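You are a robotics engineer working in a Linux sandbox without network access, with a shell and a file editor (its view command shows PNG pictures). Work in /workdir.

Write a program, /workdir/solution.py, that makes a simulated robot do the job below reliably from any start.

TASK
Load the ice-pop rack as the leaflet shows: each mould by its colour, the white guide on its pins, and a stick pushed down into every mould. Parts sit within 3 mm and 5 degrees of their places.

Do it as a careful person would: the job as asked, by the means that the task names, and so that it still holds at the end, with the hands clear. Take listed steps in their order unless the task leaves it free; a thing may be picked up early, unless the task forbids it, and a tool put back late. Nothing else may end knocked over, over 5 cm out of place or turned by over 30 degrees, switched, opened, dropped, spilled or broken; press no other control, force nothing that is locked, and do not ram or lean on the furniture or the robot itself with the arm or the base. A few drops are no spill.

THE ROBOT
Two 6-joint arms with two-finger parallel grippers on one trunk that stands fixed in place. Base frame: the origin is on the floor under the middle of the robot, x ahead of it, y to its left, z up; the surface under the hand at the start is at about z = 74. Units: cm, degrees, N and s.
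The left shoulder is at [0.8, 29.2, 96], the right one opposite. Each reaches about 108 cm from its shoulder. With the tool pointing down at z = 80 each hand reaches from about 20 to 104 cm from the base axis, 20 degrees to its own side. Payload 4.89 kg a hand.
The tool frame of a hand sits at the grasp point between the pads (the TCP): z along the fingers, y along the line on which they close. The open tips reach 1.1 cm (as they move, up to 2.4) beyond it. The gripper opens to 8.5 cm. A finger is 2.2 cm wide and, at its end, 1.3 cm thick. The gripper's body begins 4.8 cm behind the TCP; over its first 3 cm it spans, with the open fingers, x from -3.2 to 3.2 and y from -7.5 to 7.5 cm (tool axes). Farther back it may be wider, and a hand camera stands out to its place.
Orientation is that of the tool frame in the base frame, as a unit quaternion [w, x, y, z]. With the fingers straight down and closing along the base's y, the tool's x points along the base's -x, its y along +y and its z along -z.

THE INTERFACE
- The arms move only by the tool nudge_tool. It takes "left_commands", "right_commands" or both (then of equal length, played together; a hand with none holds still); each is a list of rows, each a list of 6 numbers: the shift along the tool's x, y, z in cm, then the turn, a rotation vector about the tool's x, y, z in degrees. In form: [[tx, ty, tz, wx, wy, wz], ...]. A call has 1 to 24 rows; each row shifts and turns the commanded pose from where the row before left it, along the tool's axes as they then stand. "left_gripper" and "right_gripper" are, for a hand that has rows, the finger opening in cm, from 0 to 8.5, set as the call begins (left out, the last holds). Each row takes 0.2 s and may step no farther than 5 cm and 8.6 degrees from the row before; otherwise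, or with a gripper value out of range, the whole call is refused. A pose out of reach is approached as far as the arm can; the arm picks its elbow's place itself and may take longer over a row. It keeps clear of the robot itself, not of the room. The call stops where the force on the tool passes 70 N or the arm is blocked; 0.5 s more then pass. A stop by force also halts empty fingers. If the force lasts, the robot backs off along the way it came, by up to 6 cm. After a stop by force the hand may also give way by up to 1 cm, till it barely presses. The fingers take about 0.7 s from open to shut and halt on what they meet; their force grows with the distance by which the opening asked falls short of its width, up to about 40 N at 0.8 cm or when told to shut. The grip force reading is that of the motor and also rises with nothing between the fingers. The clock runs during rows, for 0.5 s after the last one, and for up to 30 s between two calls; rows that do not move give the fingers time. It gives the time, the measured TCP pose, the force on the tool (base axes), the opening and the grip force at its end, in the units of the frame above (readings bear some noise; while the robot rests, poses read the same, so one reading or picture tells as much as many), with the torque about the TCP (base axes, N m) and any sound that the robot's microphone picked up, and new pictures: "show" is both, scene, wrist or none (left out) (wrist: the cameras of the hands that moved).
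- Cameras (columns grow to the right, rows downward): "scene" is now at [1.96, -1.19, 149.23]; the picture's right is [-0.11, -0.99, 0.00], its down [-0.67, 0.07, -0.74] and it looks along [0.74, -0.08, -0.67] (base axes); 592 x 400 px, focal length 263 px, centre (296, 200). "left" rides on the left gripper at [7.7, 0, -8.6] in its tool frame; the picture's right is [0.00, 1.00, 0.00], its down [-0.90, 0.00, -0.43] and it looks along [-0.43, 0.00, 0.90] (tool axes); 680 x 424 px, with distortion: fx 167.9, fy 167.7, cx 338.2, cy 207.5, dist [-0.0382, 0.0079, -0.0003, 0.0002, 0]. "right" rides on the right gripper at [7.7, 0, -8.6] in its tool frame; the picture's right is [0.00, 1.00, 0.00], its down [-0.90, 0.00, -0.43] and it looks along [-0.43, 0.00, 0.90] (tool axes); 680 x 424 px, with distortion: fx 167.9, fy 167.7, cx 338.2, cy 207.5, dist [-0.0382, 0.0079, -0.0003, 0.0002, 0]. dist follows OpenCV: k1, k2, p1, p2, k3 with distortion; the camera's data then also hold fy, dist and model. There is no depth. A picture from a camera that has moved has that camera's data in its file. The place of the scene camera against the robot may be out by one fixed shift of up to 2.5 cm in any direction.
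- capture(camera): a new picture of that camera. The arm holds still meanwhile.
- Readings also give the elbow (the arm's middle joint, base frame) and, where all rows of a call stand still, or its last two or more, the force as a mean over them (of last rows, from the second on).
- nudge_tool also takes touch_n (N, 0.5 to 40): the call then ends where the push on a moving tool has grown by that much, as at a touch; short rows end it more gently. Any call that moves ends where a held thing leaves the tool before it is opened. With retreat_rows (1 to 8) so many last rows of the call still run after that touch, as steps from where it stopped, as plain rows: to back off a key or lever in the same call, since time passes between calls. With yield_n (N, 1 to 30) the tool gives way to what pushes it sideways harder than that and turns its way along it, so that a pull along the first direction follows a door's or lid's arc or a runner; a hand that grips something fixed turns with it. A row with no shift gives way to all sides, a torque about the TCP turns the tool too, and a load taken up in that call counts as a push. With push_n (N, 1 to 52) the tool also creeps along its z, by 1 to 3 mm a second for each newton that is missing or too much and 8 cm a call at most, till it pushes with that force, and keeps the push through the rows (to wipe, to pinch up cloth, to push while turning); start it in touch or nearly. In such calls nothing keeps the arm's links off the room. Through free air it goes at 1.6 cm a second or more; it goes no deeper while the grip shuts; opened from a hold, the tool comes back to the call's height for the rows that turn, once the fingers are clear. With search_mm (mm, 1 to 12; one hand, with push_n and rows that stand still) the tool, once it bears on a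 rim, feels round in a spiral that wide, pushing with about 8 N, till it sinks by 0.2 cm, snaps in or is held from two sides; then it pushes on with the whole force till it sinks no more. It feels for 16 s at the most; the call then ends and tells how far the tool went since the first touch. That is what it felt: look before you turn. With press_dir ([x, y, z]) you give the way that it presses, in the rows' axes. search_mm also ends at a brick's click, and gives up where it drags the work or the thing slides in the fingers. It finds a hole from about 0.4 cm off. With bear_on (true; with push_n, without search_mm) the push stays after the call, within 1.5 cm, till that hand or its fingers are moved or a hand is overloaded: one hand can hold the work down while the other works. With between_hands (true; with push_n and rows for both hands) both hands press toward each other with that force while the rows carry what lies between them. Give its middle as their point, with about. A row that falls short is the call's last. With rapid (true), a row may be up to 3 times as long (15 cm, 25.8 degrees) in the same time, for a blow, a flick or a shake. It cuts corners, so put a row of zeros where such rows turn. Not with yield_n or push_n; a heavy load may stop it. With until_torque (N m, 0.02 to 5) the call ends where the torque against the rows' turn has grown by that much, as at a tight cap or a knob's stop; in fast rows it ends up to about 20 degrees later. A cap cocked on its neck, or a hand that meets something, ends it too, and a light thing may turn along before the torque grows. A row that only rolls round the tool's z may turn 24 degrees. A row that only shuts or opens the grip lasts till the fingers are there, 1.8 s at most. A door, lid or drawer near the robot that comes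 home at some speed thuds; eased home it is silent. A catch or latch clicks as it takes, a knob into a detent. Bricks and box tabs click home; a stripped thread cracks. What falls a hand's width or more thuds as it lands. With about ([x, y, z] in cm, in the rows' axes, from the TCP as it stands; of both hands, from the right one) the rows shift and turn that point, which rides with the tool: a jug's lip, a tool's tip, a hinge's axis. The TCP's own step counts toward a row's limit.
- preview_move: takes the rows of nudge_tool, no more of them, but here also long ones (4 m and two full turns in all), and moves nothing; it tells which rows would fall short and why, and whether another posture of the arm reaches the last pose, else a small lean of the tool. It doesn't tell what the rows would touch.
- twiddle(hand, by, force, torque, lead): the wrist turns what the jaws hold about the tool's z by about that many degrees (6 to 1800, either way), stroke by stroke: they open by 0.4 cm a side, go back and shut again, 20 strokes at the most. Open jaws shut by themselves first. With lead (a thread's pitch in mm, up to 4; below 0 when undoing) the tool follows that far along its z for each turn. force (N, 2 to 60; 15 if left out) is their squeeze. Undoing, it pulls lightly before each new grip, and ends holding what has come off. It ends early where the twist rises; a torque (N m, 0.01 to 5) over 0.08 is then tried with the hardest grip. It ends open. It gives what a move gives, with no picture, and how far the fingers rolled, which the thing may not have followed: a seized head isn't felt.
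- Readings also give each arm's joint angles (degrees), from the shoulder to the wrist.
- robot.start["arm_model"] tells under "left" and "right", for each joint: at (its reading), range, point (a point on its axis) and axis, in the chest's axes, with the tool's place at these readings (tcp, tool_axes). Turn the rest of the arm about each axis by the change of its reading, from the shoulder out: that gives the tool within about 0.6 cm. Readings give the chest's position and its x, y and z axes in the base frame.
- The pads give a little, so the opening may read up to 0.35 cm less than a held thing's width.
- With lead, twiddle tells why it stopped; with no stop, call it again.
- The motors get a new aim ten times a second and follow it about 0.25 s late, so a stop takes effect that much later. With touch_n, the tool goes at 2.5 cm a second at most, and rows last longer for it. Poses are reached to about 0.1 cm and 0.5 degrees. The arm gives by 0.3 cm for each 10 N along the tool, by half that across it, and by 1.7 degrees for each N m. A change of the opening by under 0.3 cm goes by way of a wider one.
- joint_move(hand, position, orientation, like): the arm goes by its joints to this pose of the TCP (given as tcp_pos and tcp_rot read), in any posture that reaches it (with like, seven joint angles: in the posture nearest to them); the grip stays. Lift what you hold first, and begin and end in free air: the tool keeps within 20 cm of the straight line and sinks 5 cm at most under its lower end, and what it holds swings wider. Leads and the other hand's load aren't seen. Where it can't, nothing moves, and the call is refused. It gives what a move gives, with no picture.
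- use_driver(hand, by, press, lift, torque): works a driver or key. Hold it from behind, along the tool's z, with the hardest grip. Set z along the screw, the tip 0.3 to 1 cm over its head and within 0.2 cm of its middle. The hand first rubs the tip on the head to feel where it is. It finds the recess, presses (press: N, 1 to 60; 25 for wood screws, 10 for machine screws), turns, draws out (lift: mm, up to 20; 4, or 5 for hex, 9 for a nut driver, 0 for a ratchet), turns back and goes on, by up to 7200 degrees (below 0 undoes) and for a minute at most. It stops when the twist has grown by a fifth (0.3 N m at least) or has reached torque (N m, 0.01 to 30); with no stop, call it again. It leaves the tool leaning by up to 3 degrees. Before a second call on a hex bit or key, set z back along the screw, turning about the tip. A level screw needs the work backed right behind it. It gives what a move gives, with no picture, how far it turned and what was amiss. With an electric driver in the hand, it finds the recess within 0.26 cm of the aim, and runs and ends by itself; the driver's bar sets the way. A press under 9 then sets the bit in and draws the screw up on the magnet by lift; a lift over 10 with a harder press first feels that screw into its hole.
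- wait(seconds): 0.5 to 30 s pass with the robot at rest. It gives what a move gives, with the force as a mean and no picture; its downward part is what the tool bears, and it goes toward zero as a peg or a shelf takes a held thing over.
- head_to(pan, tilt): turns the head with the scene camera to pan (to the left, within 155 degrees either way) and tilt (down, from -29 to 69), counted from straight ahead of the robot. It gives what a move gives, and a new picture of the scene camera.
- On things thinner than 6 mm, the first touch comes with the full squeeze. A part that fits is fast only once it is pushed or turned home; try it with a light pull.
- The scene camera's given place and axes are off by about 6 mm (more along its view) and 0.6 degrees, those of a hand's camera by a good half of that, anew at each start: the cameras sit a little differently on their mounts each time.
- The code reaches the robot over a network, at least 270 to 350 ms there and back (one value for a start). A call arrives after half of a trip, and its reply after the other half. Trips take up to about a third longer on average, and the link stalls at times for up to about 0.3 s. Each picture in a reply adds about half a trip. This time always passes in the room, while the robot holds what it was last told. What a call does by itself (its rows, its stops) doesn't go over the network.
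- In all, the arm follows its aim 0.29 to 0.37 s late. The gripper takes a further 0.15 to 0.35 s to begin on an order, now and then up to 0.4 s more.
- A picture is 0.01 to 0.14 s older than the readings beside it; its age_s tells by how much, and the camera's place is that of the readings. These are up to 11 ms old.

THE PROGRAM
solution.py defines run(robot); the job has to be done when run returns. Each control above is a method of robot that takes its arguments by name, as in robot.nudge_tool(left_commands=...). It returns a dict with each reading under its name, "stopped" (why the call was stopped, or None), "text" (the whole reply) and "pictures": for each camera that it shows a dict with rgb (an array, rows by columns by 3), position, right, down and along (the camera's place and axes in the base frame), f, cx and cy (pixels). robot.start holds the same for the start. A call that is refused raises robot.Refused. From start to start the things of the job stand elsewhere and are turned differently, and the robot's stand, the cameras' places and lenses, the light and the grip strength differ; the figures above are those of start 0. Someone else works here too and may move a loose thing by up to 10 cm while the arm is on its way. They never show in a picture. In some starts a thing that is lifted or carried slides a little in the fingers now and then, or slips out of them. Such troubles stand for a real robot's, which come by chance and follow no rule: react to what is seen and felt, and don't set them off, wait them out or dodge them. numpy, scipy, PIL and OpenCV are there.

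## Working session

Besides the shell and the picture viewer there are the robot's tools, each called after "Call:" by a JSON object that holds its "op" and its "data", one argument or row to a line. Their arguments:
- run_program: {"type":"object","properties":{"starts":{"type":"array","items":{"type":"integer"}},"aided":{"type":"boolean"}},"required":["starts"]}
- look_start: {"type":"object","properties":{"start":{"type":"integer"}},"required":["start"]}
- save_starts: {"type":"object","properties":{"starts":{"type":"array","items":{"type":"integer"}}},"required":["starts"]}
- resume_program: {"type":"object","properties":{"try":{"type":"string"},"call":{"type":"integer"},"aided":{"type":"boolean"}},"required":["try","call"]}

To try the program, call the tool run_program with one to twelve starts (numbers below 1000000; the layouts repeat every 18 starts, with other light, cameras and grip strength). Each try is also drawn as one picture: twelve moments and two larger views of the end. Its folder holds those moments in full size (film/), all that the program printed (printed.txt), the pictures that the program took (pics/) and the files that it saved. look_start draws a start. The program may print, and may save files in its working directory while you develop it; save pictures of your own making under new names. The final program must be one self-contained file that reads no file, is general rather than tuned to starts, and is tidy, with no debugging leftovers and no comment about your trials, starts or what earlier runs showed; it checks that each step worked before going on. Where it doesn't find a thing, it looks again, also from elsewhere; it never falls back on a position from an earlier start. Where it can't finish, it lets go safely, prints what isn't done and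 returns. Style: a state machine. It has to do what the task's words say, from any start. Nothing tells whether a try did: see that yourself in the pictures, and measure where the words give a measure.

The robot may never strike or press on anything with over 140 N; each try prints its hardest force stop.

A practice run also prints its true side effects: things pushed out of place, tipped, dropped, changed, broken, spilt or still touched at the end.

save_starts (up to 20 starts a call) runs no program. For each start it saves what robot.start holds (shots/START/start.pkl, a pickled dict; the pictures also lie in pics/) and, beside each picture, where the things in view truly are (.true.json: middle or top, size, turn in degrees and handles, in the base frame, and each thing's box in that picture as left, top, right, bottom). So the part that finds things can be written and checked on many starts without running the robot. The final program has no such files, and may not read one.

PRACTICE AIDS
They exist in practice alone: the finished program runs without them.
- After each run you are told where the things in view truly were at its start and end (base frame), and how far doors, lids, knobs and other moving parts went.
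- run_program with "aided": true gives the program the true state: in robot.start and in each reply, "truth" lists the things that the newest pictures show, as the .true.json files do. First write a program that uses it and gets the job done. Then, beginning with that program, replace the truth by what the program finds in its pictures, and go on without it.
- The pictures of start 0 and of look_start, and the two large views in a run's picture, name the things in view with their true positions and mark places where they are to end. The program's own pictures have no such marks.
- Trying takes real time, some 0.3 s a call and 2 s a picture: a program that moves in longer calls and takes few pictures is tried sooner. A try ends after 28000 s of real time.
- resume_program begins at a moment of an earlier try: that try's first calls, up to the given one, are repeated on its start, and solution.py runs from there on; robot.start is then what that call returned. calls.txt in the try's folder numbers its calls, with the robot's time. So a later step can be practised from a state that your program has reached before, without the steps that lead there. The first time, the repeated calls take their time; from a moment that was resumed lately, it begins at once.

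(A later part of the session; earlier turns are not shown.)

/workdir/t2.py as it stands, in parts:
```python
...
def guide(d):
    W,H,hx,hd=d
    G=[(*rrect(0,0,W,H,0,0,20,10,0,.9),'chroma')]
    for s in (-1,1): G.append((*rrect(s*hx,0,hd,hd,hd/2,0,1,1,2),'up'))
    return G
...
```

View /tmp/a.png

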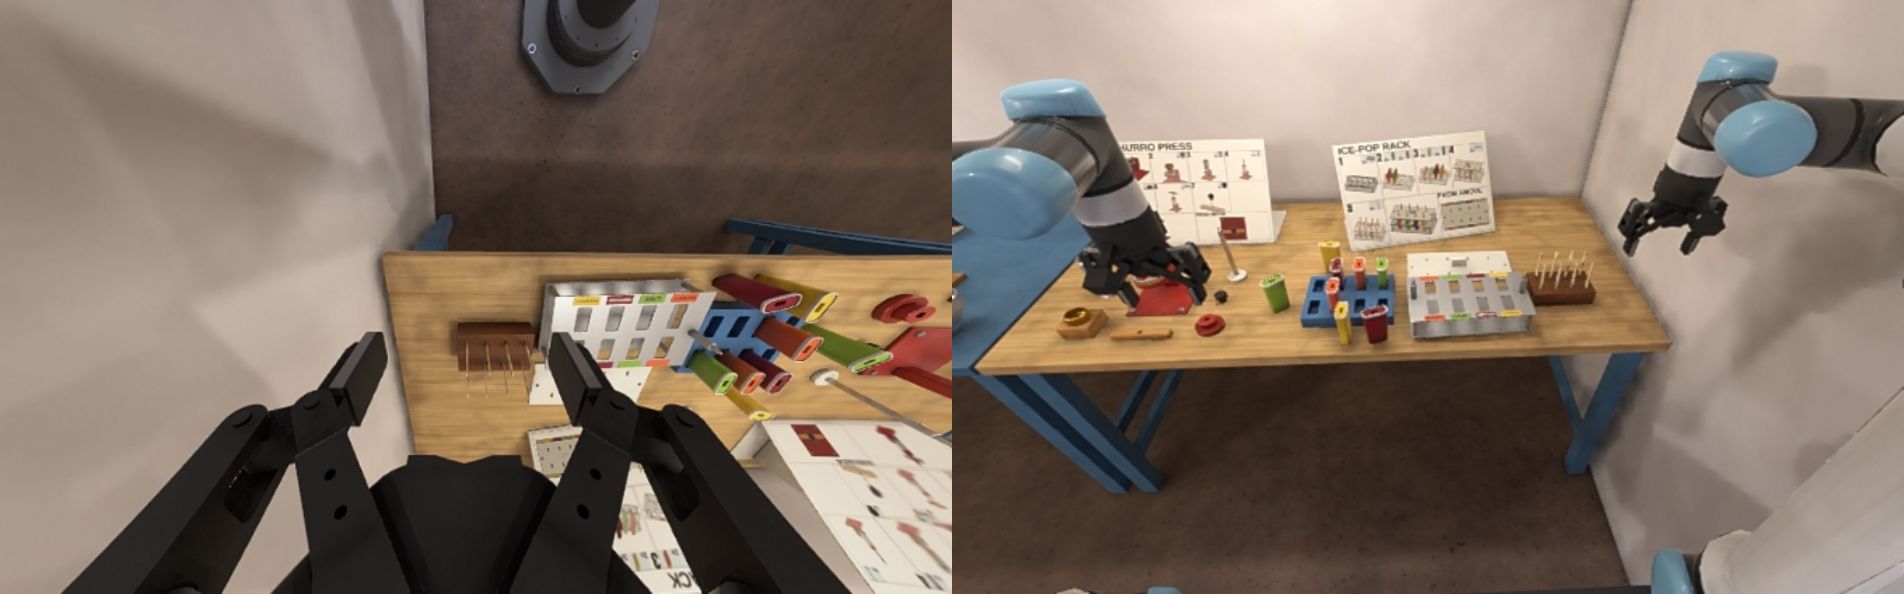

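View /workdir/runs/005_start7/film.png

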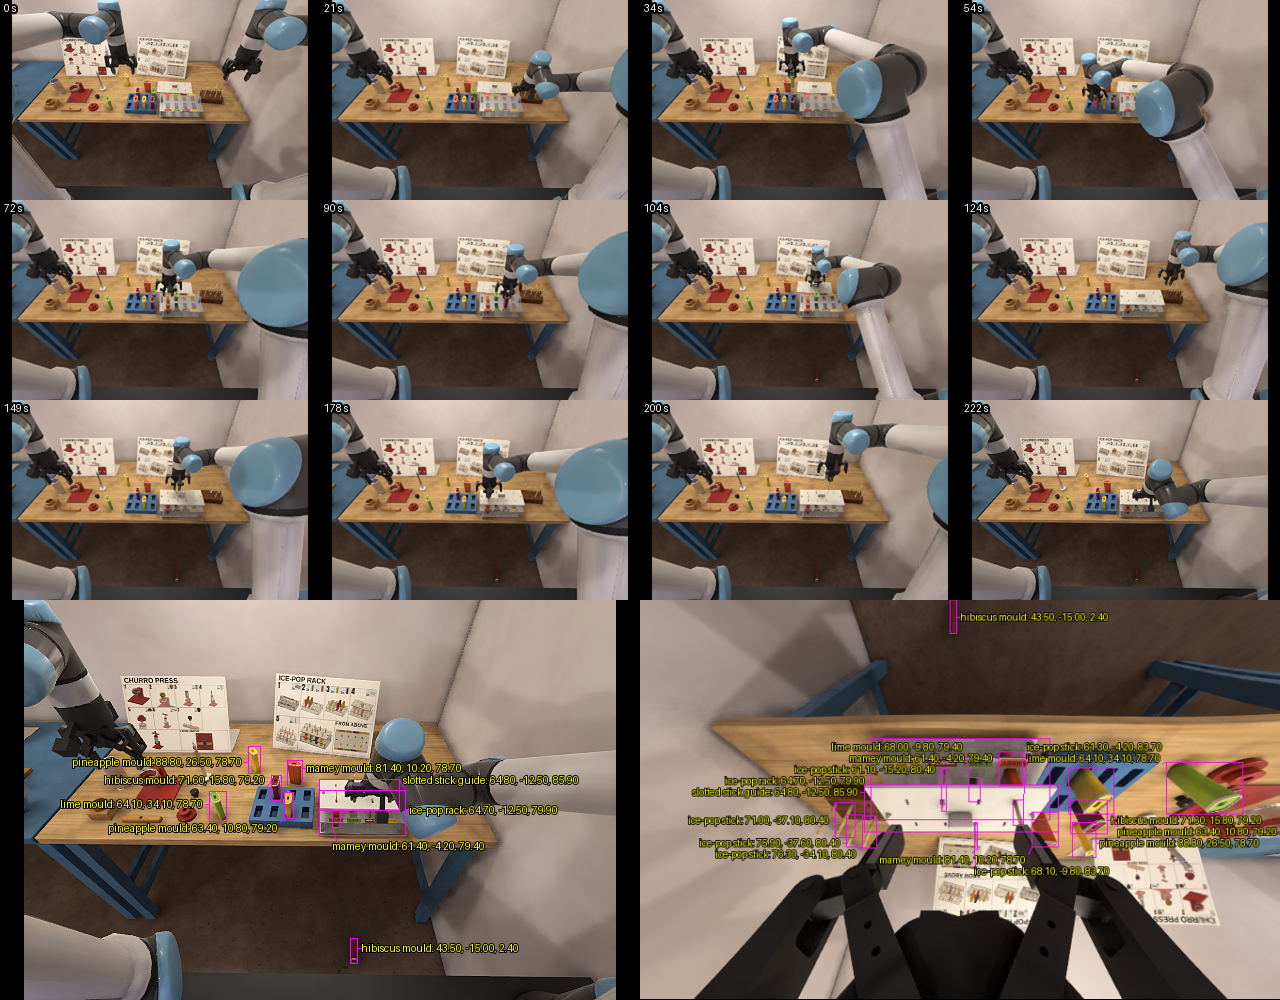

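```bash
cd /workdir
mkdir -p src; cat > src/10_geometry.py <<'E'
"""Load the ice-pop rack: moulds by colour, the guide on its pins, a stick in every mould.

Lengths are in cm and angles in degrees. A thing's own frame stands in the middle of its
foot, with z up and x along its longer side.
"""
import itertools
import math
from dataclasses import dataclass, field

import cv2
import numpy as np
from scipy import ndimage
from scipy.optimize import least_squares
from scipy.spatial.transform import Rotation

# ---------------------------------------------------------------------------- the parts

TABLE_Z = 74.0
SIZE = {
    "rack": (27.0, 16.0, 6.0),
    "mould": (5.2, 2.4, 9.5),
    "guide": (26.8, 13.2, 0.4),
    "stick": (1.0, 0.2, 11.4),
    "holder": (14.4, 9.0, 4.0),
}
HANDLE = (4.0, 1.2, 3.0)
COLUMNS, ROWS = (-8.25, -2.75, 2.75, 8.25), (-3.4, 3.4)
PIN_X, PIN_TOP, LABEL_Y = 12.2, 11.8, 7.1
MOULD_SEAT, GUIDE_SEAT, STICK_SEAT = 0.7, 10.2, 4.0
TRAY_FLOOR, TRAY_TOP = 0.5, 3.3
HOLDER_COLUMNS, HOLDER_ROWS, HOLDER_FLOOR = (-5.4, -1.8, 1.8, 5.4), (-2.5, 2.5), 0.7
FLAVOURS_BY_HUE = ("hibiscus", "mamey", "pineapple", "lime")
LEAFLET_STEPS = (("lime", "mamey"), ("pineapple", "hibiscus"))

UP = np.array([0.0, 0.0, 1.0])
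HANDS = ("left", "right")


# ----------------------------------------------------------------------------- geometry

def unit(v):
    return v / np.maximum(np.linalg.norm(v, axis=-1, keepdims=True), 1e-9)


def wrap(angle, period=360.0):
    return (angle + period / 2) % period - period / 2


def turn(rotvec):
    return cv2.Rodrigues(np.radians(np.asarray(rotvec, float)))[0]


def turn_z(angle):
    return turn([0, 0, angle])


def rotvec_of(matrix):
    return Rotation.from_matrix(matrix).as_rotvec(degrees=True)


class Pose:
    """A rigid placement: position p and axes R."""

    def __init__(self, p=(0, 0, 0), R=None):
        self.p = np.array(p, float)
        self.R = np.eye(3) if R is None else R

    def __matmul__(self, other):
        return Pose(self.p + self.R @ other.p, self.R @ other.R)

    def __call__(self, points):
        return np.asarray(points, float) @ self.R.T + self.p

    def inverse(self):
        return Pose(-self.R.T @ self.p, self.R.T)

    def shifted(self, by):
        return Pose(self.p + by, self.R)

    def raised(self, by):
        return self.shifted(by * UP)

    def varied(self, x, pivot=(0, 0, 0)):
        """Shifted by x[:3] and turned by x[3:] about pivot, all in the pose's own axes."""
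        R = turn(x[3:6])
        return self @ Pose(x[:3] + pivot - R @ pivot, R)

    @property
    def yaw(self):
        return math.degrees(math.atan2(-self.R[0, 1], self.R[1, 1]))

    @property
    def lean(self):
        return math.degrees(math.acos(min(1.0, max(-1.0, self.R[2, 2]))))


def upright(x, y, z, yaw):
    return Pose((x, y, z), turn_z(yaw))


def tool_axes(yaw, tilt):
    """Fingers down, then swung by tilt toward the heading yaw; the camera trails behind."""
    return turn_z(yaw) @ turn([0, -tilt, 0]) @ np.diag([-1.0, 1.0, -1.0])


@dataclass
class Box:
    pose: Pose
    half: np.ndarray

    def corners(self):
        return self.pose(np.array(list(itertools.product((-1, 1), repeat=3))) * self.half)

    def balls(self, smallest=0.5):
        """Rows of x, y, z and radius: balls that fill the box."""
        radius = self.half.min()
        spans = [np.linspace(radius - h, h - radius, 1 + math.ceil(1.6 * (h - radius) / max(radius, smallest)))
                 for h in self.half]
        centres = self.pose(list(itertools.product(*spans)))
        return np.c_[centres, np.full(len(centres), radius)]


def block(pose, size, at=(0, 0, 0)):
    """A box of that size whose foot stands at a point of the pose's frame."""
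    half = np.array(size) / 2
    return Box(pose @ Pose(at + half * UP), half)


class Boxes:
    """Many boxes, for tests against many points at once."""

    def __init__(self, boxes):
        self.axes = np.array([b.pose.R for b in boxes]).reshape(-1, 3, 3)
        self.centres = np.array([b.pose.p for b in boxes]).reshape(-1, 1, 3)
        self.halves = np.array([b.half for b in boxes]).reshape(-1, 1, 3)

    def distance(self, points):
        over = np.abs((points - self.centres) @ self.axes) - self.halves
        outside = np.sqrt((np.maximum(over, 0) ** 2).sum(2))
        return (outside + np.minimum(over.max(2), 0)).min(0, initial=np.inf)

    def hide(self, eye, points):
        """Which points are hidden from the eye by one of the boxes."""
        start = (eye - self.centres) @ self.axes
        way = (points - eye) @ self.axes
        way = np.where(np.abs(way) < 1e-9, 1e-9, way)
        a, b = (-self.halves - start) / way, (self.halves - start) / way
        enter, leave = np.minimum(a, b).max(2), np.maximum(a, b).min(2)
        return ((enter < leave) & (enter < 0.995) & (leave > 0)).any(0)


@dataclass(eq=False)
class Thing:
    """A part on the table. Its pose is None while it isn't known where it is."""
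    kind: str
    pose: Pose = None
    flavour: str = ""
    place: tuple = None

    @property
    def name(self):
        return f"{self.flavour} {self.kind}".strip()

    def boxes(self, pose=None):
        pose = pose or self.pose
        boxes = [block(pose, SIZE[self.kind])]
        if self.kind == "guide":
            boxes.append(block(pose, HANDLE, (0, 0, SIZE["guide"][2])))
        if self.kind == "rack":
            for x in (-PIN_X, PIN_X):
                boxes.append(block(pose, (1.4, 1.4, GUIDE_SEAT), (x, 0, 0)))
                boxes.append(block(pose, (0.7, 0.7, PIN_TOP), (x, 0, 0)))
        return boxes

E
cat > src/20_arm.py <<'E'

# ------------------------------------------------------------------------ hands and arms

CAMERA_AT = np.array([7.7, 0.0, -8.6])
FULL_OPENING = 8.5


def finger_reach(opening):
    """How far the tips stand beyond the tool's origin; they swing on links 5.7 cm long."""
    return min(2.4, math.sqrt(5.7 ** 2 - (opening / 2 - 0.5) ** 2) - 3.2)


def hand_boxes(opening):
    """The gripper's fingers, links and body in the tool frame."""
    inner, tip = opening / 2, finger_reach(opening)

    def bar(a, b, width, thickness):
        a, b = np.r_[0, a], np.r_[0, b]
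        along = unit(b - a)
        axes = np.array([[1, 0, 0], np.cross(along, [1, 0, 0]), along]).T
        return Box(Pose((a + b) / 2, axes), np.array([width, thickness, np.linalg.norm(b - a)]) / 2)

    boxes = [bar((0, -4.8), (0, -14), 6.4, 7.5)]
    for s in (-1, 1):
        boxes += [
            bar((s * (inner + 0.67), tip), (s * (inner + 0.67), tip - 4.0), 2.2, 1.34),
            bar((s * (inner + 0.4), tip - 4.5), (s * (inner + 3.2), tip - 5.2), 2.2, 1.5),
            bar((s * (inner + 0.75), tip - 3.9), (s * 1.3, -7.7), 3.9, 1.3),
            bar((s * (4.6 + 0.5 * inner), tip - 4.4), (s * (5.7 + 0.2 * inner), -8.5), 2.8, 1.8),
        ]
    return boxes


def hand_balls(opening, cache={}):
    key = round(opening, 1)
    if key not in cache:
        tip = finger_reach(key)
        corners = [(x, s * (key / 2 + y), tip, 0) for x in (-1.1, 1.1) for y in (0, 1.3) for s in (-1, 1)]
        camera = [(8.1, 0, -9.6, 2.8), (5.5, 0, -12.0, 2.5)]
        cache[key] = np.vstack([b.balls() for b in hand_boxes(key)] + [corners, camera])
    return cache[key]


class Arm:
    """Closed-form kinematics of one arm, with the elbow up and the wrist outward."""

    def __init__(self, hand, start):
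        model = start["arm_model"][hand]
        point, axis = np.array(model["point"]), unit(np.array(model["axis"], float))
        wrist = point[5] + axis[5] * ((point[6] - point[5]) @ axis[5])
        self.mirror = np.array([1.0, -1.0 if hand == "left" else 1.0, 1.0])
        self.base = point[0] + np.array(start["chest position"])
        self.upper = np.linalg.norm(np.cross(point[3] - point[1], axis[1]))
        self.fore = np.linalg.norm(np.cross(point[4] - point[3], axis[1]))
        self.offset = abs((wrist - point[0]) @ axis[1])
        self.knuckle = abs((wrist - point[4]) @ axis[5])
        self.tool = abs((np.array(model["tcp"]) - wrist) @ axis[6])
        self.ranges = np.array(model["range"])[[0, 1, 3, 4, 5, 6]]

    def solve(self, pose, least_bend=13.0):
        """The joint angles and balls that cover the links, or None where out of reach."""
        x, z = pose.R[:, 0] * self.mirror, pose.R[:, 2] * self.mirror
        wrist = (pose.p - self.base) * self.mirror - self.tool * z
        radius = math.hypot(wrist[0], wrist[1])
        if radius < self.offset + 5:
            return None
        swing = math.atan2(wrist[1], wrist[0]) - math.asin(self.offset / radius)
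        c, s = math.cos(swing), math.sin(swing)
        out, side = np.array([c, s, 0]), np.array([-s, c, 0])
        forward, rise = -z[2], z @ out
        link = (forward * out + rise * UP) / max(math.hypot(forward, rise), 1e-6)
        end = wrist - self.knuckle * link - self.offset * side
        r, h = end @ out, end[2]
        cosine = (r * r + h * h - self.upper ** 2 - self.fore ** 2) / (2 * self.upper * self.fore)
        if not -1 < cosine < math.cos(math.radians(least_bend)):
            return None
        bend = math.acos(cosine)
        lift = math.atan2(r, h) - math.atan2(self.fore * math.sin(bend), self.upper + self.fore * cosine)
        pitch = lift + bend + math.atan2(rise, forward)
        roll = math.atan2(-np.linalg.det([link, x, z]), -link @ x)
        angles = np.degrees([swing, lift, bend, pitch, math.acos(np.clip(z @ side, -1, 1)), roll])
        if (angles < self.ranges[:, 0] + 3).any() or (angles > self.ranges[:, 1] - 3).any():
            return None
        elbow = self.upper * (math.sin(lift) * out + math.cos(lift) * UP)
        joint = end + self.offset * side
        centres = np.array([wrist + 10 * z, wrist + 5 * z, wrist, wrist - 2 * z, wrist - 5 * link,
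                            joint, joint - 2 * link, end + 9 * side, end + 4.5 * side, end, end - 1.3 * side]
                           + [end + (elbow - end) * k / 8 for k in range(1, 9)])
        radii = np.r_[np.full(11, 4.3), np.linspace(4.3, 6.3, 8)]
        return angles, np.c_[centres * self.mirror + self.base, radii]

E
cat > src/40_plan.py <<'E'

# ------------------------------------------------------------------------------ planning

CARRY_HEIGHT = 13.4       # of a carried thing's foot above the table
STRANGER_HEIGHT = 19.0    # assumed for whatever stands on the table and is not of this job
GRIP_POINT = {"mould": (8.6, 0.5), "guide": (2.2, 1.1), "stick": (10.1, 1.1)}
PLAY = {"mould": 1.3, "guide": 2.0, "stick": 1.4}


@dataclass
class Grasp:
    """A hand's hold on a thing: tool is the tool's pose in the thing's frame."""
    hand: str
    tool: Pose
    width: float
    opening: float
    cost: float


@dataclass
class Transfer:
    grasp: Grasp
    goal: Pose
    cost: float
    final: bool = True


def grasps_of(kind):
    """Every way to hold a thing with the pads flat on two of its sides."""
    size = HANDLE if kind == "guide" else SIZE[kind]
    height, back = GRIP_POINT[kind]
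    for hand, yaw, tilt in itertools.product(HANDS, (0, 90, 180, 270), range(-55, 56, 5)):
        lengthwise = yaw % 180 != 0
        width = size[0] if lengthwise else size[1]
        axes = tool_axes(yaw, tilt)
        cost = (tilt / 20) ** 2 + 0.03 * abs(tilt) + 0.04 * max(0, -tilt)
        cost += {"mould": 4 * lengthwise, "stick": 5 * lengthwise, "guide": 3 * (not lengthwise)}[kind]
        yield Grasp(hand, Pose(height * UP - back * axes[:, 2], axes), width, width + PLAY[kind], cost)


def both_ways(pose):
    return [pose, pose @ upright(0, 0, 0, 180)]


class Space:
    """The room as the arms have to know it, with some things left out."""

    def __init__(self, world, arms, without=()):
        self.world, self.arms = world, arms
        things = [t for t in world.things() if t.pose is not None and t not in without]
        self.boxes = Boxes([b for t in things for b in t.boxes()])

    def gaps(self, balls):
        """The least distances of the balls from known things, the wall and strange things."""
        centres, radii = balls[:, :3], balls[:, 3]
        heights = centres[:, 2] - radii - self.world.table_z
        low = heights < STRANGER_HEIGHT + 3
        known = strange = np.inf
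        if low.any():
            known = min((self.boxes.distance(centres[low]) - radii[low]).min(), heights.min())
        table = self.world.table
        if table is None:
            return known, np.inf, strange
        if low.any():
            for beside, top in ((table.from_strangers, STRANGER_HEIGHT), (table.from_tray, TRAY_TOP)):
                gap = np.maximum(table.read(beside, centres[low]) - radii[low], heights[low] - top)
                strange = min(strange, gap.min())
        return known, (table.from_wall(centres) - radii).min(), strange

    def check(self, hand, pose, opening, load=None, least=0.1):
        """The cost of a hand's pose and its joint angles; the cost is infinite where it can't be."""
        solution = self.arms[hand].solve(pose)
        if solution is None:
            return np.inf, None
        angles, links = solution
        balls = hand_balls(opening) if load is None else np.vstack([hand_balls(opening), load])
        known, wall, strange = self.gaps(np.c_[pose(balls[:, :3]), balls[:, 3]])
        arm_known, arm_wall, arm_strange = self.gaps(links)
        known, wall, strange = min(known, arm_known - 0.5), min(wall, arm_wall), min(strange, arm_strange)
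        if known < least or wall < 0.5:
            return np.inf, angles
        cost = 3 * max(0, 0.7 - known) + 2 * max(0, 2.0 - wall) + 2 * max(0, 1.5 - strange)
        return cost + max(0, 26 - angles[2]) / 5 + max(0, abs(angles[5]) - 150) / 20, angles

    def visit_cost(self, grasp, pose, height):
        """The cost of coming straight down from height to hold a thing at pose."""
        tool = pose @ grasp.tool
        above = tool.raised(max(0, self.world.table_z + height - pose.p[2]))
        if self.arms[grasp.hand].solve(above) is None:
            return np.inf
        cost, low = self.check(grasp.hand, tool, grasp.opening)
        if not np.isfinite(cost):
            return cost
        extra, high = self.check(grasp.hand, above, grasp.opening)
        return np.inf if high is None or abs(high[5] - low[5]) > 90 else cost + extra / 2

    def pick_options(self, kind, pose, height):
        options = [(g.cost + self.visit_cost(g, pose, height), g) for g in grasps_of(kind)]
        return sorted((o for o in options if np.isfinite(o[0])), key=lambda o: o[0])

    def best_transfer(self, options, goals, height, limit=np.inf):
        """The cheapest of the picks that can also set the thing down at one of the goals."""
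        best = None
        for cost, grasp in options:
            if cost >= limit:
                break
            for goal in goals:
                for way in both_ways(goal):
                    total = cost + self.visit_cost(grasp, way, height)
                    total += abs(wrap((way @ grasp.tool).yaw)) / 180
                    if total < limit:
                        best, limit = Transfer(grasp, way, total), total
        return best

    def route(self, hand, start, end, opening, load=None):
        """Poses that lead from start to end through free air, or None."""
        base = self.arms[hand].base
        routes = [[start, end]]
        for inward, lift in ((0, 4), (8, 0), (8, 5), (18, 3), (28, 8)):
            shift = [lift * UP + inward * unit((base - p.p) * [1, 1, 0]) for p in (start, end)]
            away = np.array([0, inward / 2 if hand == "right" else 0, 0])
            routes.append([start, start.shifted(shift[0] + away), end.shifted(shift[1] + away), end])
        best, lowest = None, np.inf
        for rank, corners in enumerate(routes):
            for rounds in (0, -1, 1):
                poses = []
                for k, (a, b) in enumerate(zip(corners, corners[1:])):
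                    poses += glide(a, b, rounds=rounds if k == len(corners) // 2 - 1 else 0)
                cost = rank + self._route_cost(hand, start, poses, opening, load)
                if cost < lowest:
                    best, lowest = poses, cost
                if np.isfinite(cost):
                    break
            if lowest <= rank + 3:
                break
        return best

    def _route_cost(self, hand, start, poses, opening, load):
        arm = self.arms[hand]
        solutions = [arm.solve(p, least_bend=9) for p in [start] + poses]
        if any(s is None for s in solutions[1:]):
            return np.inf
        rolls = [s[0][5] for s in solutions if s is not None]
        if np.abs(np.diff(rolls)).max(initial=0) > 90:
            return np.inf
        balls = hand_balls(opening) if load is None else np.vstack([hand_balls(opening), load])
        gaps = np.array([self.gaps(np.vstack([np.c_[p(balls[:, :3]), balls[:, 3]], s[1]]))
                         for p, s in zip([start] + poses, solutions) if s is not None])
        allowed = np.minimum(np.minimum(gaps[0], gaps[-1]) - 0.2, (0.9, 1.5, 1.5))
        short = np.maximum(allowed - gaps.min(0), 0)
        return np.inf if short[:2].any() else 3 * short[2]


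def glide(start, end, step=4.6, rounds=0):
    """Poses, one per row, from start to end with a soft start and stop.

    The turn is split into one about the vertical and the rest, so an upright load stays upright.
    """
    swing = wrap(end.yaw - start.yaw) + 360 * rounds
    rest = rotvec_of((turn_z(swing) @ start.R).T @ end.R)
    work = max(np.linalg.norm(end.p - start.p) / step, math.hypot(swing, np.linalg.norm(rest)) / 7.6)
    count = math.ceil(work + 1) if work > 0.5 else 1
    weights = np.ones(count)
    weights[[0, -1]] = 0.5
    return [Pose(start.p + t * (end.p - start.p), turn_z(t * swing) @ start.R @ turn(t * rest))
            for t in np.cumsum(weights) / weights.sum()]

E
cat > tplan.py <<'E'
import json,pickle,time,sys
exec(''.join(open(f'src/{n}.py').read() for n in ('10_geometry','20_arm','40_plan')))
np.set_printoptions(precision=1,suppress=True)
d=pickle.load(open('shots/16/start.pkl','rb')); arms={h:Arm(h,d) for h in HANDS}
print(vars(arms['left']))
errs=[]
for r in pickle.load(open('runs/003_start16/log.pkl','rb')):
    for h in HANDS:
        q=r[h+'_tcp_rot']; s=arms[h].solve(Pose(r[h+'_tcp_pos'],Rotation.from_quat(q[1:]+q[:1]).as_matrix()))
        if s: errs.append(s[0]-np.array(r[h+'_joint angles'])[[0,1,3,4,5,6]])
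print(np.abs(errs).max(0))
EDGE=[-66,-66,-61.4,-57,-56,-56.5,-61,-58.5,-67,-60,-71.6,-72,-72,-67.7,-61.4,-56.6,-55,-56]
class Tab:
    def __init__(s,y): s.y=y; s.from_strangers=s.from_tray=None
    def read(s,m,p): return np.full(len(p),99.)
    def from_wall(s,p): return p[:,1]-s.y+1
class W: pass
def desc(t): 
    if t is None: return 'NONE'
    g=t.grasp; tl=t.goal@g.tool
    return f"{g.hand[0]}{'L' if g.width in(5.2,4.0,1.0) else 'F'}{np.degrees(np.arcsin(-g.tool.R[2,0])):.0f}/{tl.yaw:.0f}:{t.cost:.1f}"
for s in range(18):
    th={}
    for c in ['scene','left','right']:
        for t in json.load(open(f'shots/{s}/pics/000_{c}.true.json'))['things']: th[(t['name'],tuple(t['centre']))]=t
    T=list(th.values()); P=lambda t,o=0: upright(*t['centre'][:2],t['foot_top_z'][0],t['yaw']+o)
    rack=[Thing('rack',P(t)) for t in T if 'rack' in t['name']][0]; guide=[Thing('guide',P(t)) for t in T if 'guide' in t['name']][0]
    moulds=[Thing('mould',P(t,90),t['name'].split()[0]) for t in T if 'mould' in t['name']]
    st=[t for t in T if 'pop stick' in t['name']]; R=turn_z(st[0]['yaw']); loc=np.array([t['centre'] for t in st])@R
    hp=Pose(R@[loc[:,0].min()+5.4,(loc[:,1].min()+loc[:,1].max())/2,74],R); holder=Thing('holder',hp)
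    sticks=[Thing('stick',hp@upright(u,v,.7,90)) for u in HOLDER_COLUMNS for v in HOLDER_ROWS]
    w=W(); w.table_z=74; w.table=Tab(EDGE[s]); w.things=lambda:[rack,guide,holder]+moulds+sticks
    col=dict(zip(('mamey','lime','hibiscus','pineapple'),COLUMNS)); out=[]; t0=time.time(); used={}
    for fl in ('lime','mamey','pineapple','hibiscus'):
        for k,m in enumerate([m for m in moulds if m.flavour==fl]):
            sp=Space(w,arms,[m]); goal=rack.pose@upright(col[fl],ROWS[1-k],.7,90)
            o=sp.pick_options('mould',m.pose,CARRY_HEIGHT); t=sp.best_transfer(o,[goal],CARRY_HEIGHT)
            out.append(desc(t)+('' if t else '('+(desc(Transfer(o[0][1],m.pose,o[0][0])) if o else 'NOPICK')+')')); m.pose=goal
    sp=Space(w,arms,[guide]); goal=rack.pose.raised(10.2); out.append('| '+desc(sp.best_transfer(sp.pick_options('guide',guide.pose,CARRY_HEIGHT),[goal],CARRY_HEIGHT))+' |'); guide.pose=goal
    for m,(u,v) in zip(sticks,itertools.product(COLUMNS,ROWS)):
        sp=Space(w,arms,[m]); goal=rack.pose@upright(u,v,4,90)
        out.append(desc(sp.best_transfer(sp.pick_options('stick',m.pose,CARRY_HEIGHT),[goal],16.5))); m.pose=goal
    print(s,' '.join(out),round(time.time()-t0,1))
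E
python3 tplan.py
```

```text
{'mirror': array([ 1., -1.,  1.]), 'base': array([ 6., 42., 96.]), 'upper': np.float64(42.49547480377379), 'fore': np.float64(39.20215338053492), 'offset': np.float64(13.399061883663856), 'knuckle': np.float64(10.00417967342933), 'tool': np.float64(24.212001425006076), 'ranges': array([[-170.,  170.],
       [ -95.,  112.],
       [   2.,  164.],
       [ -66.,  273.],
       [-170.,  170.],
       [-175.,  175.]])}
[0.1 0.1 0.3 0.3 0.1 0.1]
0 lF40/2:5.7 lF10/2:0.9 lF25/2:2.9 rF-0/2:0.0 rL-35/92:11.2 rF-0/2:0.0 rF10/2:0.7 rF-0/2:0.0 | rL5/2:0.7 | rF-0/2:0.0 rF-0/2:0.0 rF-0/2:0.0 rF-0/2:0.0 rF-0/2:0.0 rF-0/2:0.0 rL10/-88:6.0 rL10/-88:6.0 4.0
1 rF5/6:0.2 lF10/6:0.7 rF10/6:0.6 lF-0/6:0.0 rF25/6:2.5 rF-0/6:0.0 rF15/6:1.1 rF-0/6:0.0 | rL10/6:0.7 | rF-0/6:0.0 rF-0/6:0.0 rF-0/6:0.0 rF5/6:0.4 rL10/-84:7.2 rL10/-84:7.2 rL20/-84:7.1 rL20/-84:7.1 4.3
2 rF5/-1:0.2 lF5/-1:0.2 lF10/-1:0.6 lF-0/-1:0.0 rF35/-1:6.0 rF-0/-1:0.0 rF25/-1:2.3 rF-0/-1:0.0 | rL10/-1:0.6 | rF-0/-1:0.0 rF-0/-1:0.0 rF-0/-1:0.0 rF-0/-1:0.0 rF-0/-1:0.0 rF-0/-1:0.0 rL10/89:6.0 rL10/89:6.0 3.9
3 lF25/-8:2.4 lF10/-8:0.6 lF15/-8:1.6 lF5/-8:0.3 NONE(lF-0/-0:0.0) rF15/-8:1.5 lF30/-8:3.4 rF-0/-8:0.0 | NONE | rF-0/-8:0.0 rF10/-8:0.7 rF-0/-8:0.0 rF5/-8:0.4 rF30/-8:4.1 rF30/-8:6.9 rL15/82:6.7 rL20/82:7.1 2.3
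4 lF25/1:2.7 lF-0/1:0.0 lF-0/1:0.0 lF-0/1:0.0 lF30/1:4.5 rF5/1:0.3 lF20/1:1.6 rF-0/1:0.0 | rL10/1:1.3 | rF-0/1:0.0 rF-0/1:0.0 rF15/1:1.0 rF5/1:0.2 rF30/1:4.6 rF15/1:2.9 rL25/-89:8.1 rL20/-89:7.1 2.5
5 lF-0/-4:0.0 lF-0/-4:0.0 lF-0/-4:0.0 lF-0/-4:0.0 lF15/-4:1.0 rF-0/-4:0.0 lF5/-4:0.2 lF-0/-4:1.0 | rL-0/-4:0.0 | rF-0/-4:0.0 rF-0/-4:0.0 rF-0/-4:0.0 rF-0/-4:0.0 rF-0/-4:0.0 rF-0/-4:0.0 rL5/86:5.7 rL10/86:6.0 2.9
6 rF-0/7:0.0 lF-0/7:0.0 lF-0/7:0.0 lF-0/7:0.0 rF20/7:2.3 rF-0/7:0.0 rF15/7:1.1 rF-0/7:0.0 | rL10/7:0.6 | rF-0/7:0.0 rF-0/7:0.0 rF-0/7:0.0 rF-0/7:0.0 rF-10/7:5.2 rF-15/7:3.5 rL15/-83:6.5 rL15/-83:6.5 3.2
7 lF-0/-0:0.0 lF-0/-0:0.0 lF-0/-0:0.0 lF-0/-0:0.0 lF5/-0:0.2 lF-0/-0:0.0 lF-0/-0:0.0 lF10/-0:0.6 | rL-0/-0:0.0 | rF-0/-0:0.0 rF-0/-0:0.0 rF-0/-0:0.0 rF-0/-0:0.0 rF-0/-0:0.0 rF-0/-0:0.0 rF-0/-0:0.0 rF10/-0:0.7 3.5
8 lF25/-0:2.3 lF-0/-0:0.0 rF-0/-0:0.0 lF-0/-0:0.0 rL30/-90:7.7 rF-0/-0:0.0 rF5/-0:0.2 lF15/-0:2.8 | rL-0/-0:0.0 | rF-0/-0:0.0 rF-0/-0:0.0 rF-0/-0:0.0 rF-0/-0:0.0 rF-0/-0:0.0 rF-0/-0:0.0 rF-0/-0:0.0 rF-0/-0:0.0 3.5
9 lF-0/-2:0.0 lF-0/-2:0.0 lF10/-2:0.9 lF-0/-2:0.0 lF20/-2:1.6 rF-0/-2:0.0 rF5/-2:0.2 lF-0/-2:0.0 | rL-0/-2:0.0 | rF-0/-2:0.0 rF-0/-2:0.0 rF-0/-2:0.0 rF-0/-2:0.0 rL10/-92:7.3 rL10/-92:7.3 rL15/88:6.5 rL15/88:6.5 3.6
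10 rF30/-1:3.2 rF10/-1:0.6 rF15/-1:1.0 rF-0/-1:0.0 rL-40/89:12.1 rF-0/-1:0.0 rF20/-1:1.6 rF-0/-1:0.0 | rL25/-1:2.3 | rF-0/-1:0.0 rF5/-1:0.2 rF-0/-1:0.0 rF5/-1:0.2 rF-0/-1:0.0 rF5/-1:0.2 rF10/-1:0.6 rF20/-1:1.6 2.2
11 rF-0/-0:0.0 rF-0/-0:0.0 rF5/-0:0.2 rF-0/-0:0.0 rF20/-0:2.1 rF-0/-0:0.0 rF10/-0:0.7 rF-0/-0:0.0 | rL-0/-0:1.1 | rF-0/-0:0.0 rF10/-0:0.6 rF-0/-0:0.0 rF10/-0:0.6 rF-0/-0:0.0 rF10/-0:0.6 rF-0/-0:0.0 rF10/-0:0.6 2.4
12 rF-0/1:0.0 rF-0/1:0.0 rF-0/1:0.0 lF-0/1:0.0 rL15/-89:6.1 rF-0/1:0.0 rF-0/1:0.0 rF-0/1:0.0 | rL-0/1:0.0 | rF-0/1:0.0 rF-0/1:0.0 rF-0/1:0.0 rF-0/1:0.0 rF-0/1:0.0 rF-0/1:0.0 rF-0/1:0.0 rF10/1:0.6 3.8
13 rF-0/-6:0.0 lF-0/-6:0.0 lF-0/-6:0.0 lF-0/-6:0.0 lF25/-6:2.6 rF-0/-6:0.0 rF-0/-6:0.0 lF-0/-6:0.0 | rL-0/-6:0.0 | rF-0/-6:0.0 rF-0/-6:0.0 rF-0/-6:0.0 rF-0/-6:0.0 rF-0/-6:0.0 rF-0/-6:0.0 rF25/-6:5.2 rF25/-6:2.4 3.7
14 rF30/-4:3.8 lF25/-4:3.2 lF30/-4:4.3 lF15/-4:1.0 NONE(lF-0/-26:0.0) rF20/-4:2.8 NONE(lF20/-4:1.6) rF15/-4:1.0 | NONE | rF-0/-4:0.0 rF15/-4:1.0 rF5/-4:0.2 rF5/-4:0.9 rF15/-4:2.8 rF5/-4:1.1 rL20/86:7.4 rL15/86:6.5 2.1
15 lF5/-3:0.2 lF-0/-3:0.0 lF-0/-3:0.0 lF-0/-3:0.0 lF20/-3:2.2 rF-0/-3:0.0 lF15/-3:1.0 lF-0/-3:0.0 | rL5/-3:0.2 | rF-0/-3:0.0 rF-0/-3:0.0 rF-5/-3:1.2 rF-0/-3:0.2 rL10/-93:7.3 rL10/-93:7.3 rL20/87:7.1 rL20/87:7.1 3.8
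16 lF10/2:0.6 lF-0/2:0.0 lF-0/2:0.0 lF-0/2:0.0 lL30/-88:8.4 rF-0/2:0.0 lF20/2:1.6 rF-0/2:0.0 | rL10/2:2.1 | rF-0/2:0.0 rF-0/2:0.0 rF-0/2:0.0 rF-0/2:0.0 rF-0/2:1.3 rF-0/2:1.3 rL10/-88:6.0 rL10/-88:6.0 2.5
17 lF10/-5:0.8 lF-0/-5:0.0 lF5/-5:0.2 lF-0/-5:0.0 lF25/-5:3.4 rF10/-5:0.7 lF20/-5:1.6 rF-0/-5:0.0 | rL-10/-5:2.7 | rF-0/-5:0.0 rF-0/-5:0.0 rF-0/-5:0.0 rF-0/-5:0.0 rF-0/-5:2.4 rF-0/-5:1.6 rL10/85:6.4 rL10/85:6.0 2.6
```

```bash
cd /workdir && ls -la . src runs shots | head -120
```

```text
.:
total 88
drwxr-xr-x  7 agent agent 4096 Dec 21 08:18 .
drwxr-xr-x 22 root  root  4096 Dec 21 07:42 ..
-rw-r--r--  1 agent agent 3897 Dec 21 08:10 dev.py
-rw-r--r--  1 agent agent 3326 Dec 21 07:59 explore1.py
-rw-r--r--  1 agent agent  757 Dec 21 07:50 lt.py
drwxr-xr-x  2 agent agent 4096 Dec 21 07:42 pics
drwxr-xr-x  6 agent agent 4096 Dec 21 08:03 runs
-rw-r--r--  1 agent agent  669 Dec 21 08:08 sh.py
drwxr-xr-x 20 agent agent 4096 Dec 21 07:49 shots
-rw-r--r--  1 agent agent 5066 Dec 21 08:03 solution.py
drwxr-xr-x  2 agent agent 4096 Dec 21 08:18 src
drwxr-xr-x  3 agent agent 4096 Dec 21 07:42 start0
-rw-r--r--  1 agent agent  410 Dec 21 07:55 t1.py
-rw-r--r--  1 agent agent 1796 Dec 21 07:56 t2.py
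-rw-r--r--  1 agent agent 1366 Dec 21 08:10 t3.py
-rw-r--r--  1 agent agent  740 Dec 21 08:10 t4.py
-rw-r--r--  1 agent agent  562 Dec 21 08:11 t5.py
-rw-r--r--  1 agent agent 2999 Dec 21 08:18 tplan.py
-rw-r--r--  1 agent agent  605 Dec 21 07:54 up.py
-rw-r--r--  1 agent agent 2119 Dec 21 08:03 xlib.py

runs:
total 24
drwxr-xr-x 6 agent agent 4096 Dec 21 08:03 .
drwxr-xr-x 7 agent agent 4096 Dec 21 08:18 ..
drwxr-xr-x 3 agent agent 4096 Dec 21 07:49 002_start1
drwxr-xr-x 4 agent agent 4096 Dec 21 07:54 003_start16
drwxr-xr-x 4 agent agent 4096 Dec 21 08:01 004_start16
drwxr-xr-x 4 agent agent 4096 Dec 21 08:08 005_start7

shots:
total 80
drwxr-xr-x 20 agent agent 4096 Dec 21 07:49 .
drwxr-xr-x  7 agent agent 4096 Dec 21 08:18 ..
drwxr-xr-x  3 agent agent 4096 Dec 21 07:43 0
drwxr-xr-x  3 agent agent 4096 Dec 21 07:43 1
drwxr-xr-x  3 agent agent 4096 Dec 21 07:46 10
drwxr-xr-x  3 agent agent 4096 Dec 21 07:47 11
drwxr-xr-x  3 agent agent 4096 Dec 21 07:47 12
drwxr-xr-x  3 agent agent 4096 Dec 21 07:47 13
drwxr-xr-x  3 agent agent 4096 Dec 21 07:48 14
drwxr-xr-x  3 agent agent 4096 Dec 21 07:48 15
drwxr-xr-x  3 agent agent 4096 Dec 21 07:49 16
drwxr-xr-x  3 agent agent 4096 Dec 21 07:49 17
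drwxr-xr-x  3 agent agent 4096 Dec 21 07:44 2
drwxr-xr-x  3 agent agent 4096 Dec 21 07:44 3
drwxr-xr-x  3 agent agent 4096 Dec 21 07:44 4
drwxr-xr-x  3 agent agent 4096 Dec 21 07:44 5
drwxr-xr-x  3 agent agent 4096 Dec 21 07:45 6
drwxr-xr-x  3 agent agent 4096 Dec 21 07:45 7
drwxr-xr-x  3 agent agent 4096 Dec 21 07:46 8
drwxr-xr-x  3 agent agent 4096 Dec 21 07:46 9

src:
total 32
drwxr-xr-x 2 agent agent 4096 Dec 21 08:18 .
drwxr-xr-x 7 agent agent 4096 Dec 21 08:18 ..
-rw-r--r-- 1 agent agent 5546 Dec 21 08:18 10_geometry.py
-rw-r--r-- 1 agent agent 4518 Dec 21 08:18 20_arm.py
-rw-r--r-- 1 agent agent 7718 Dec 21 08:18 40_plan.py
```

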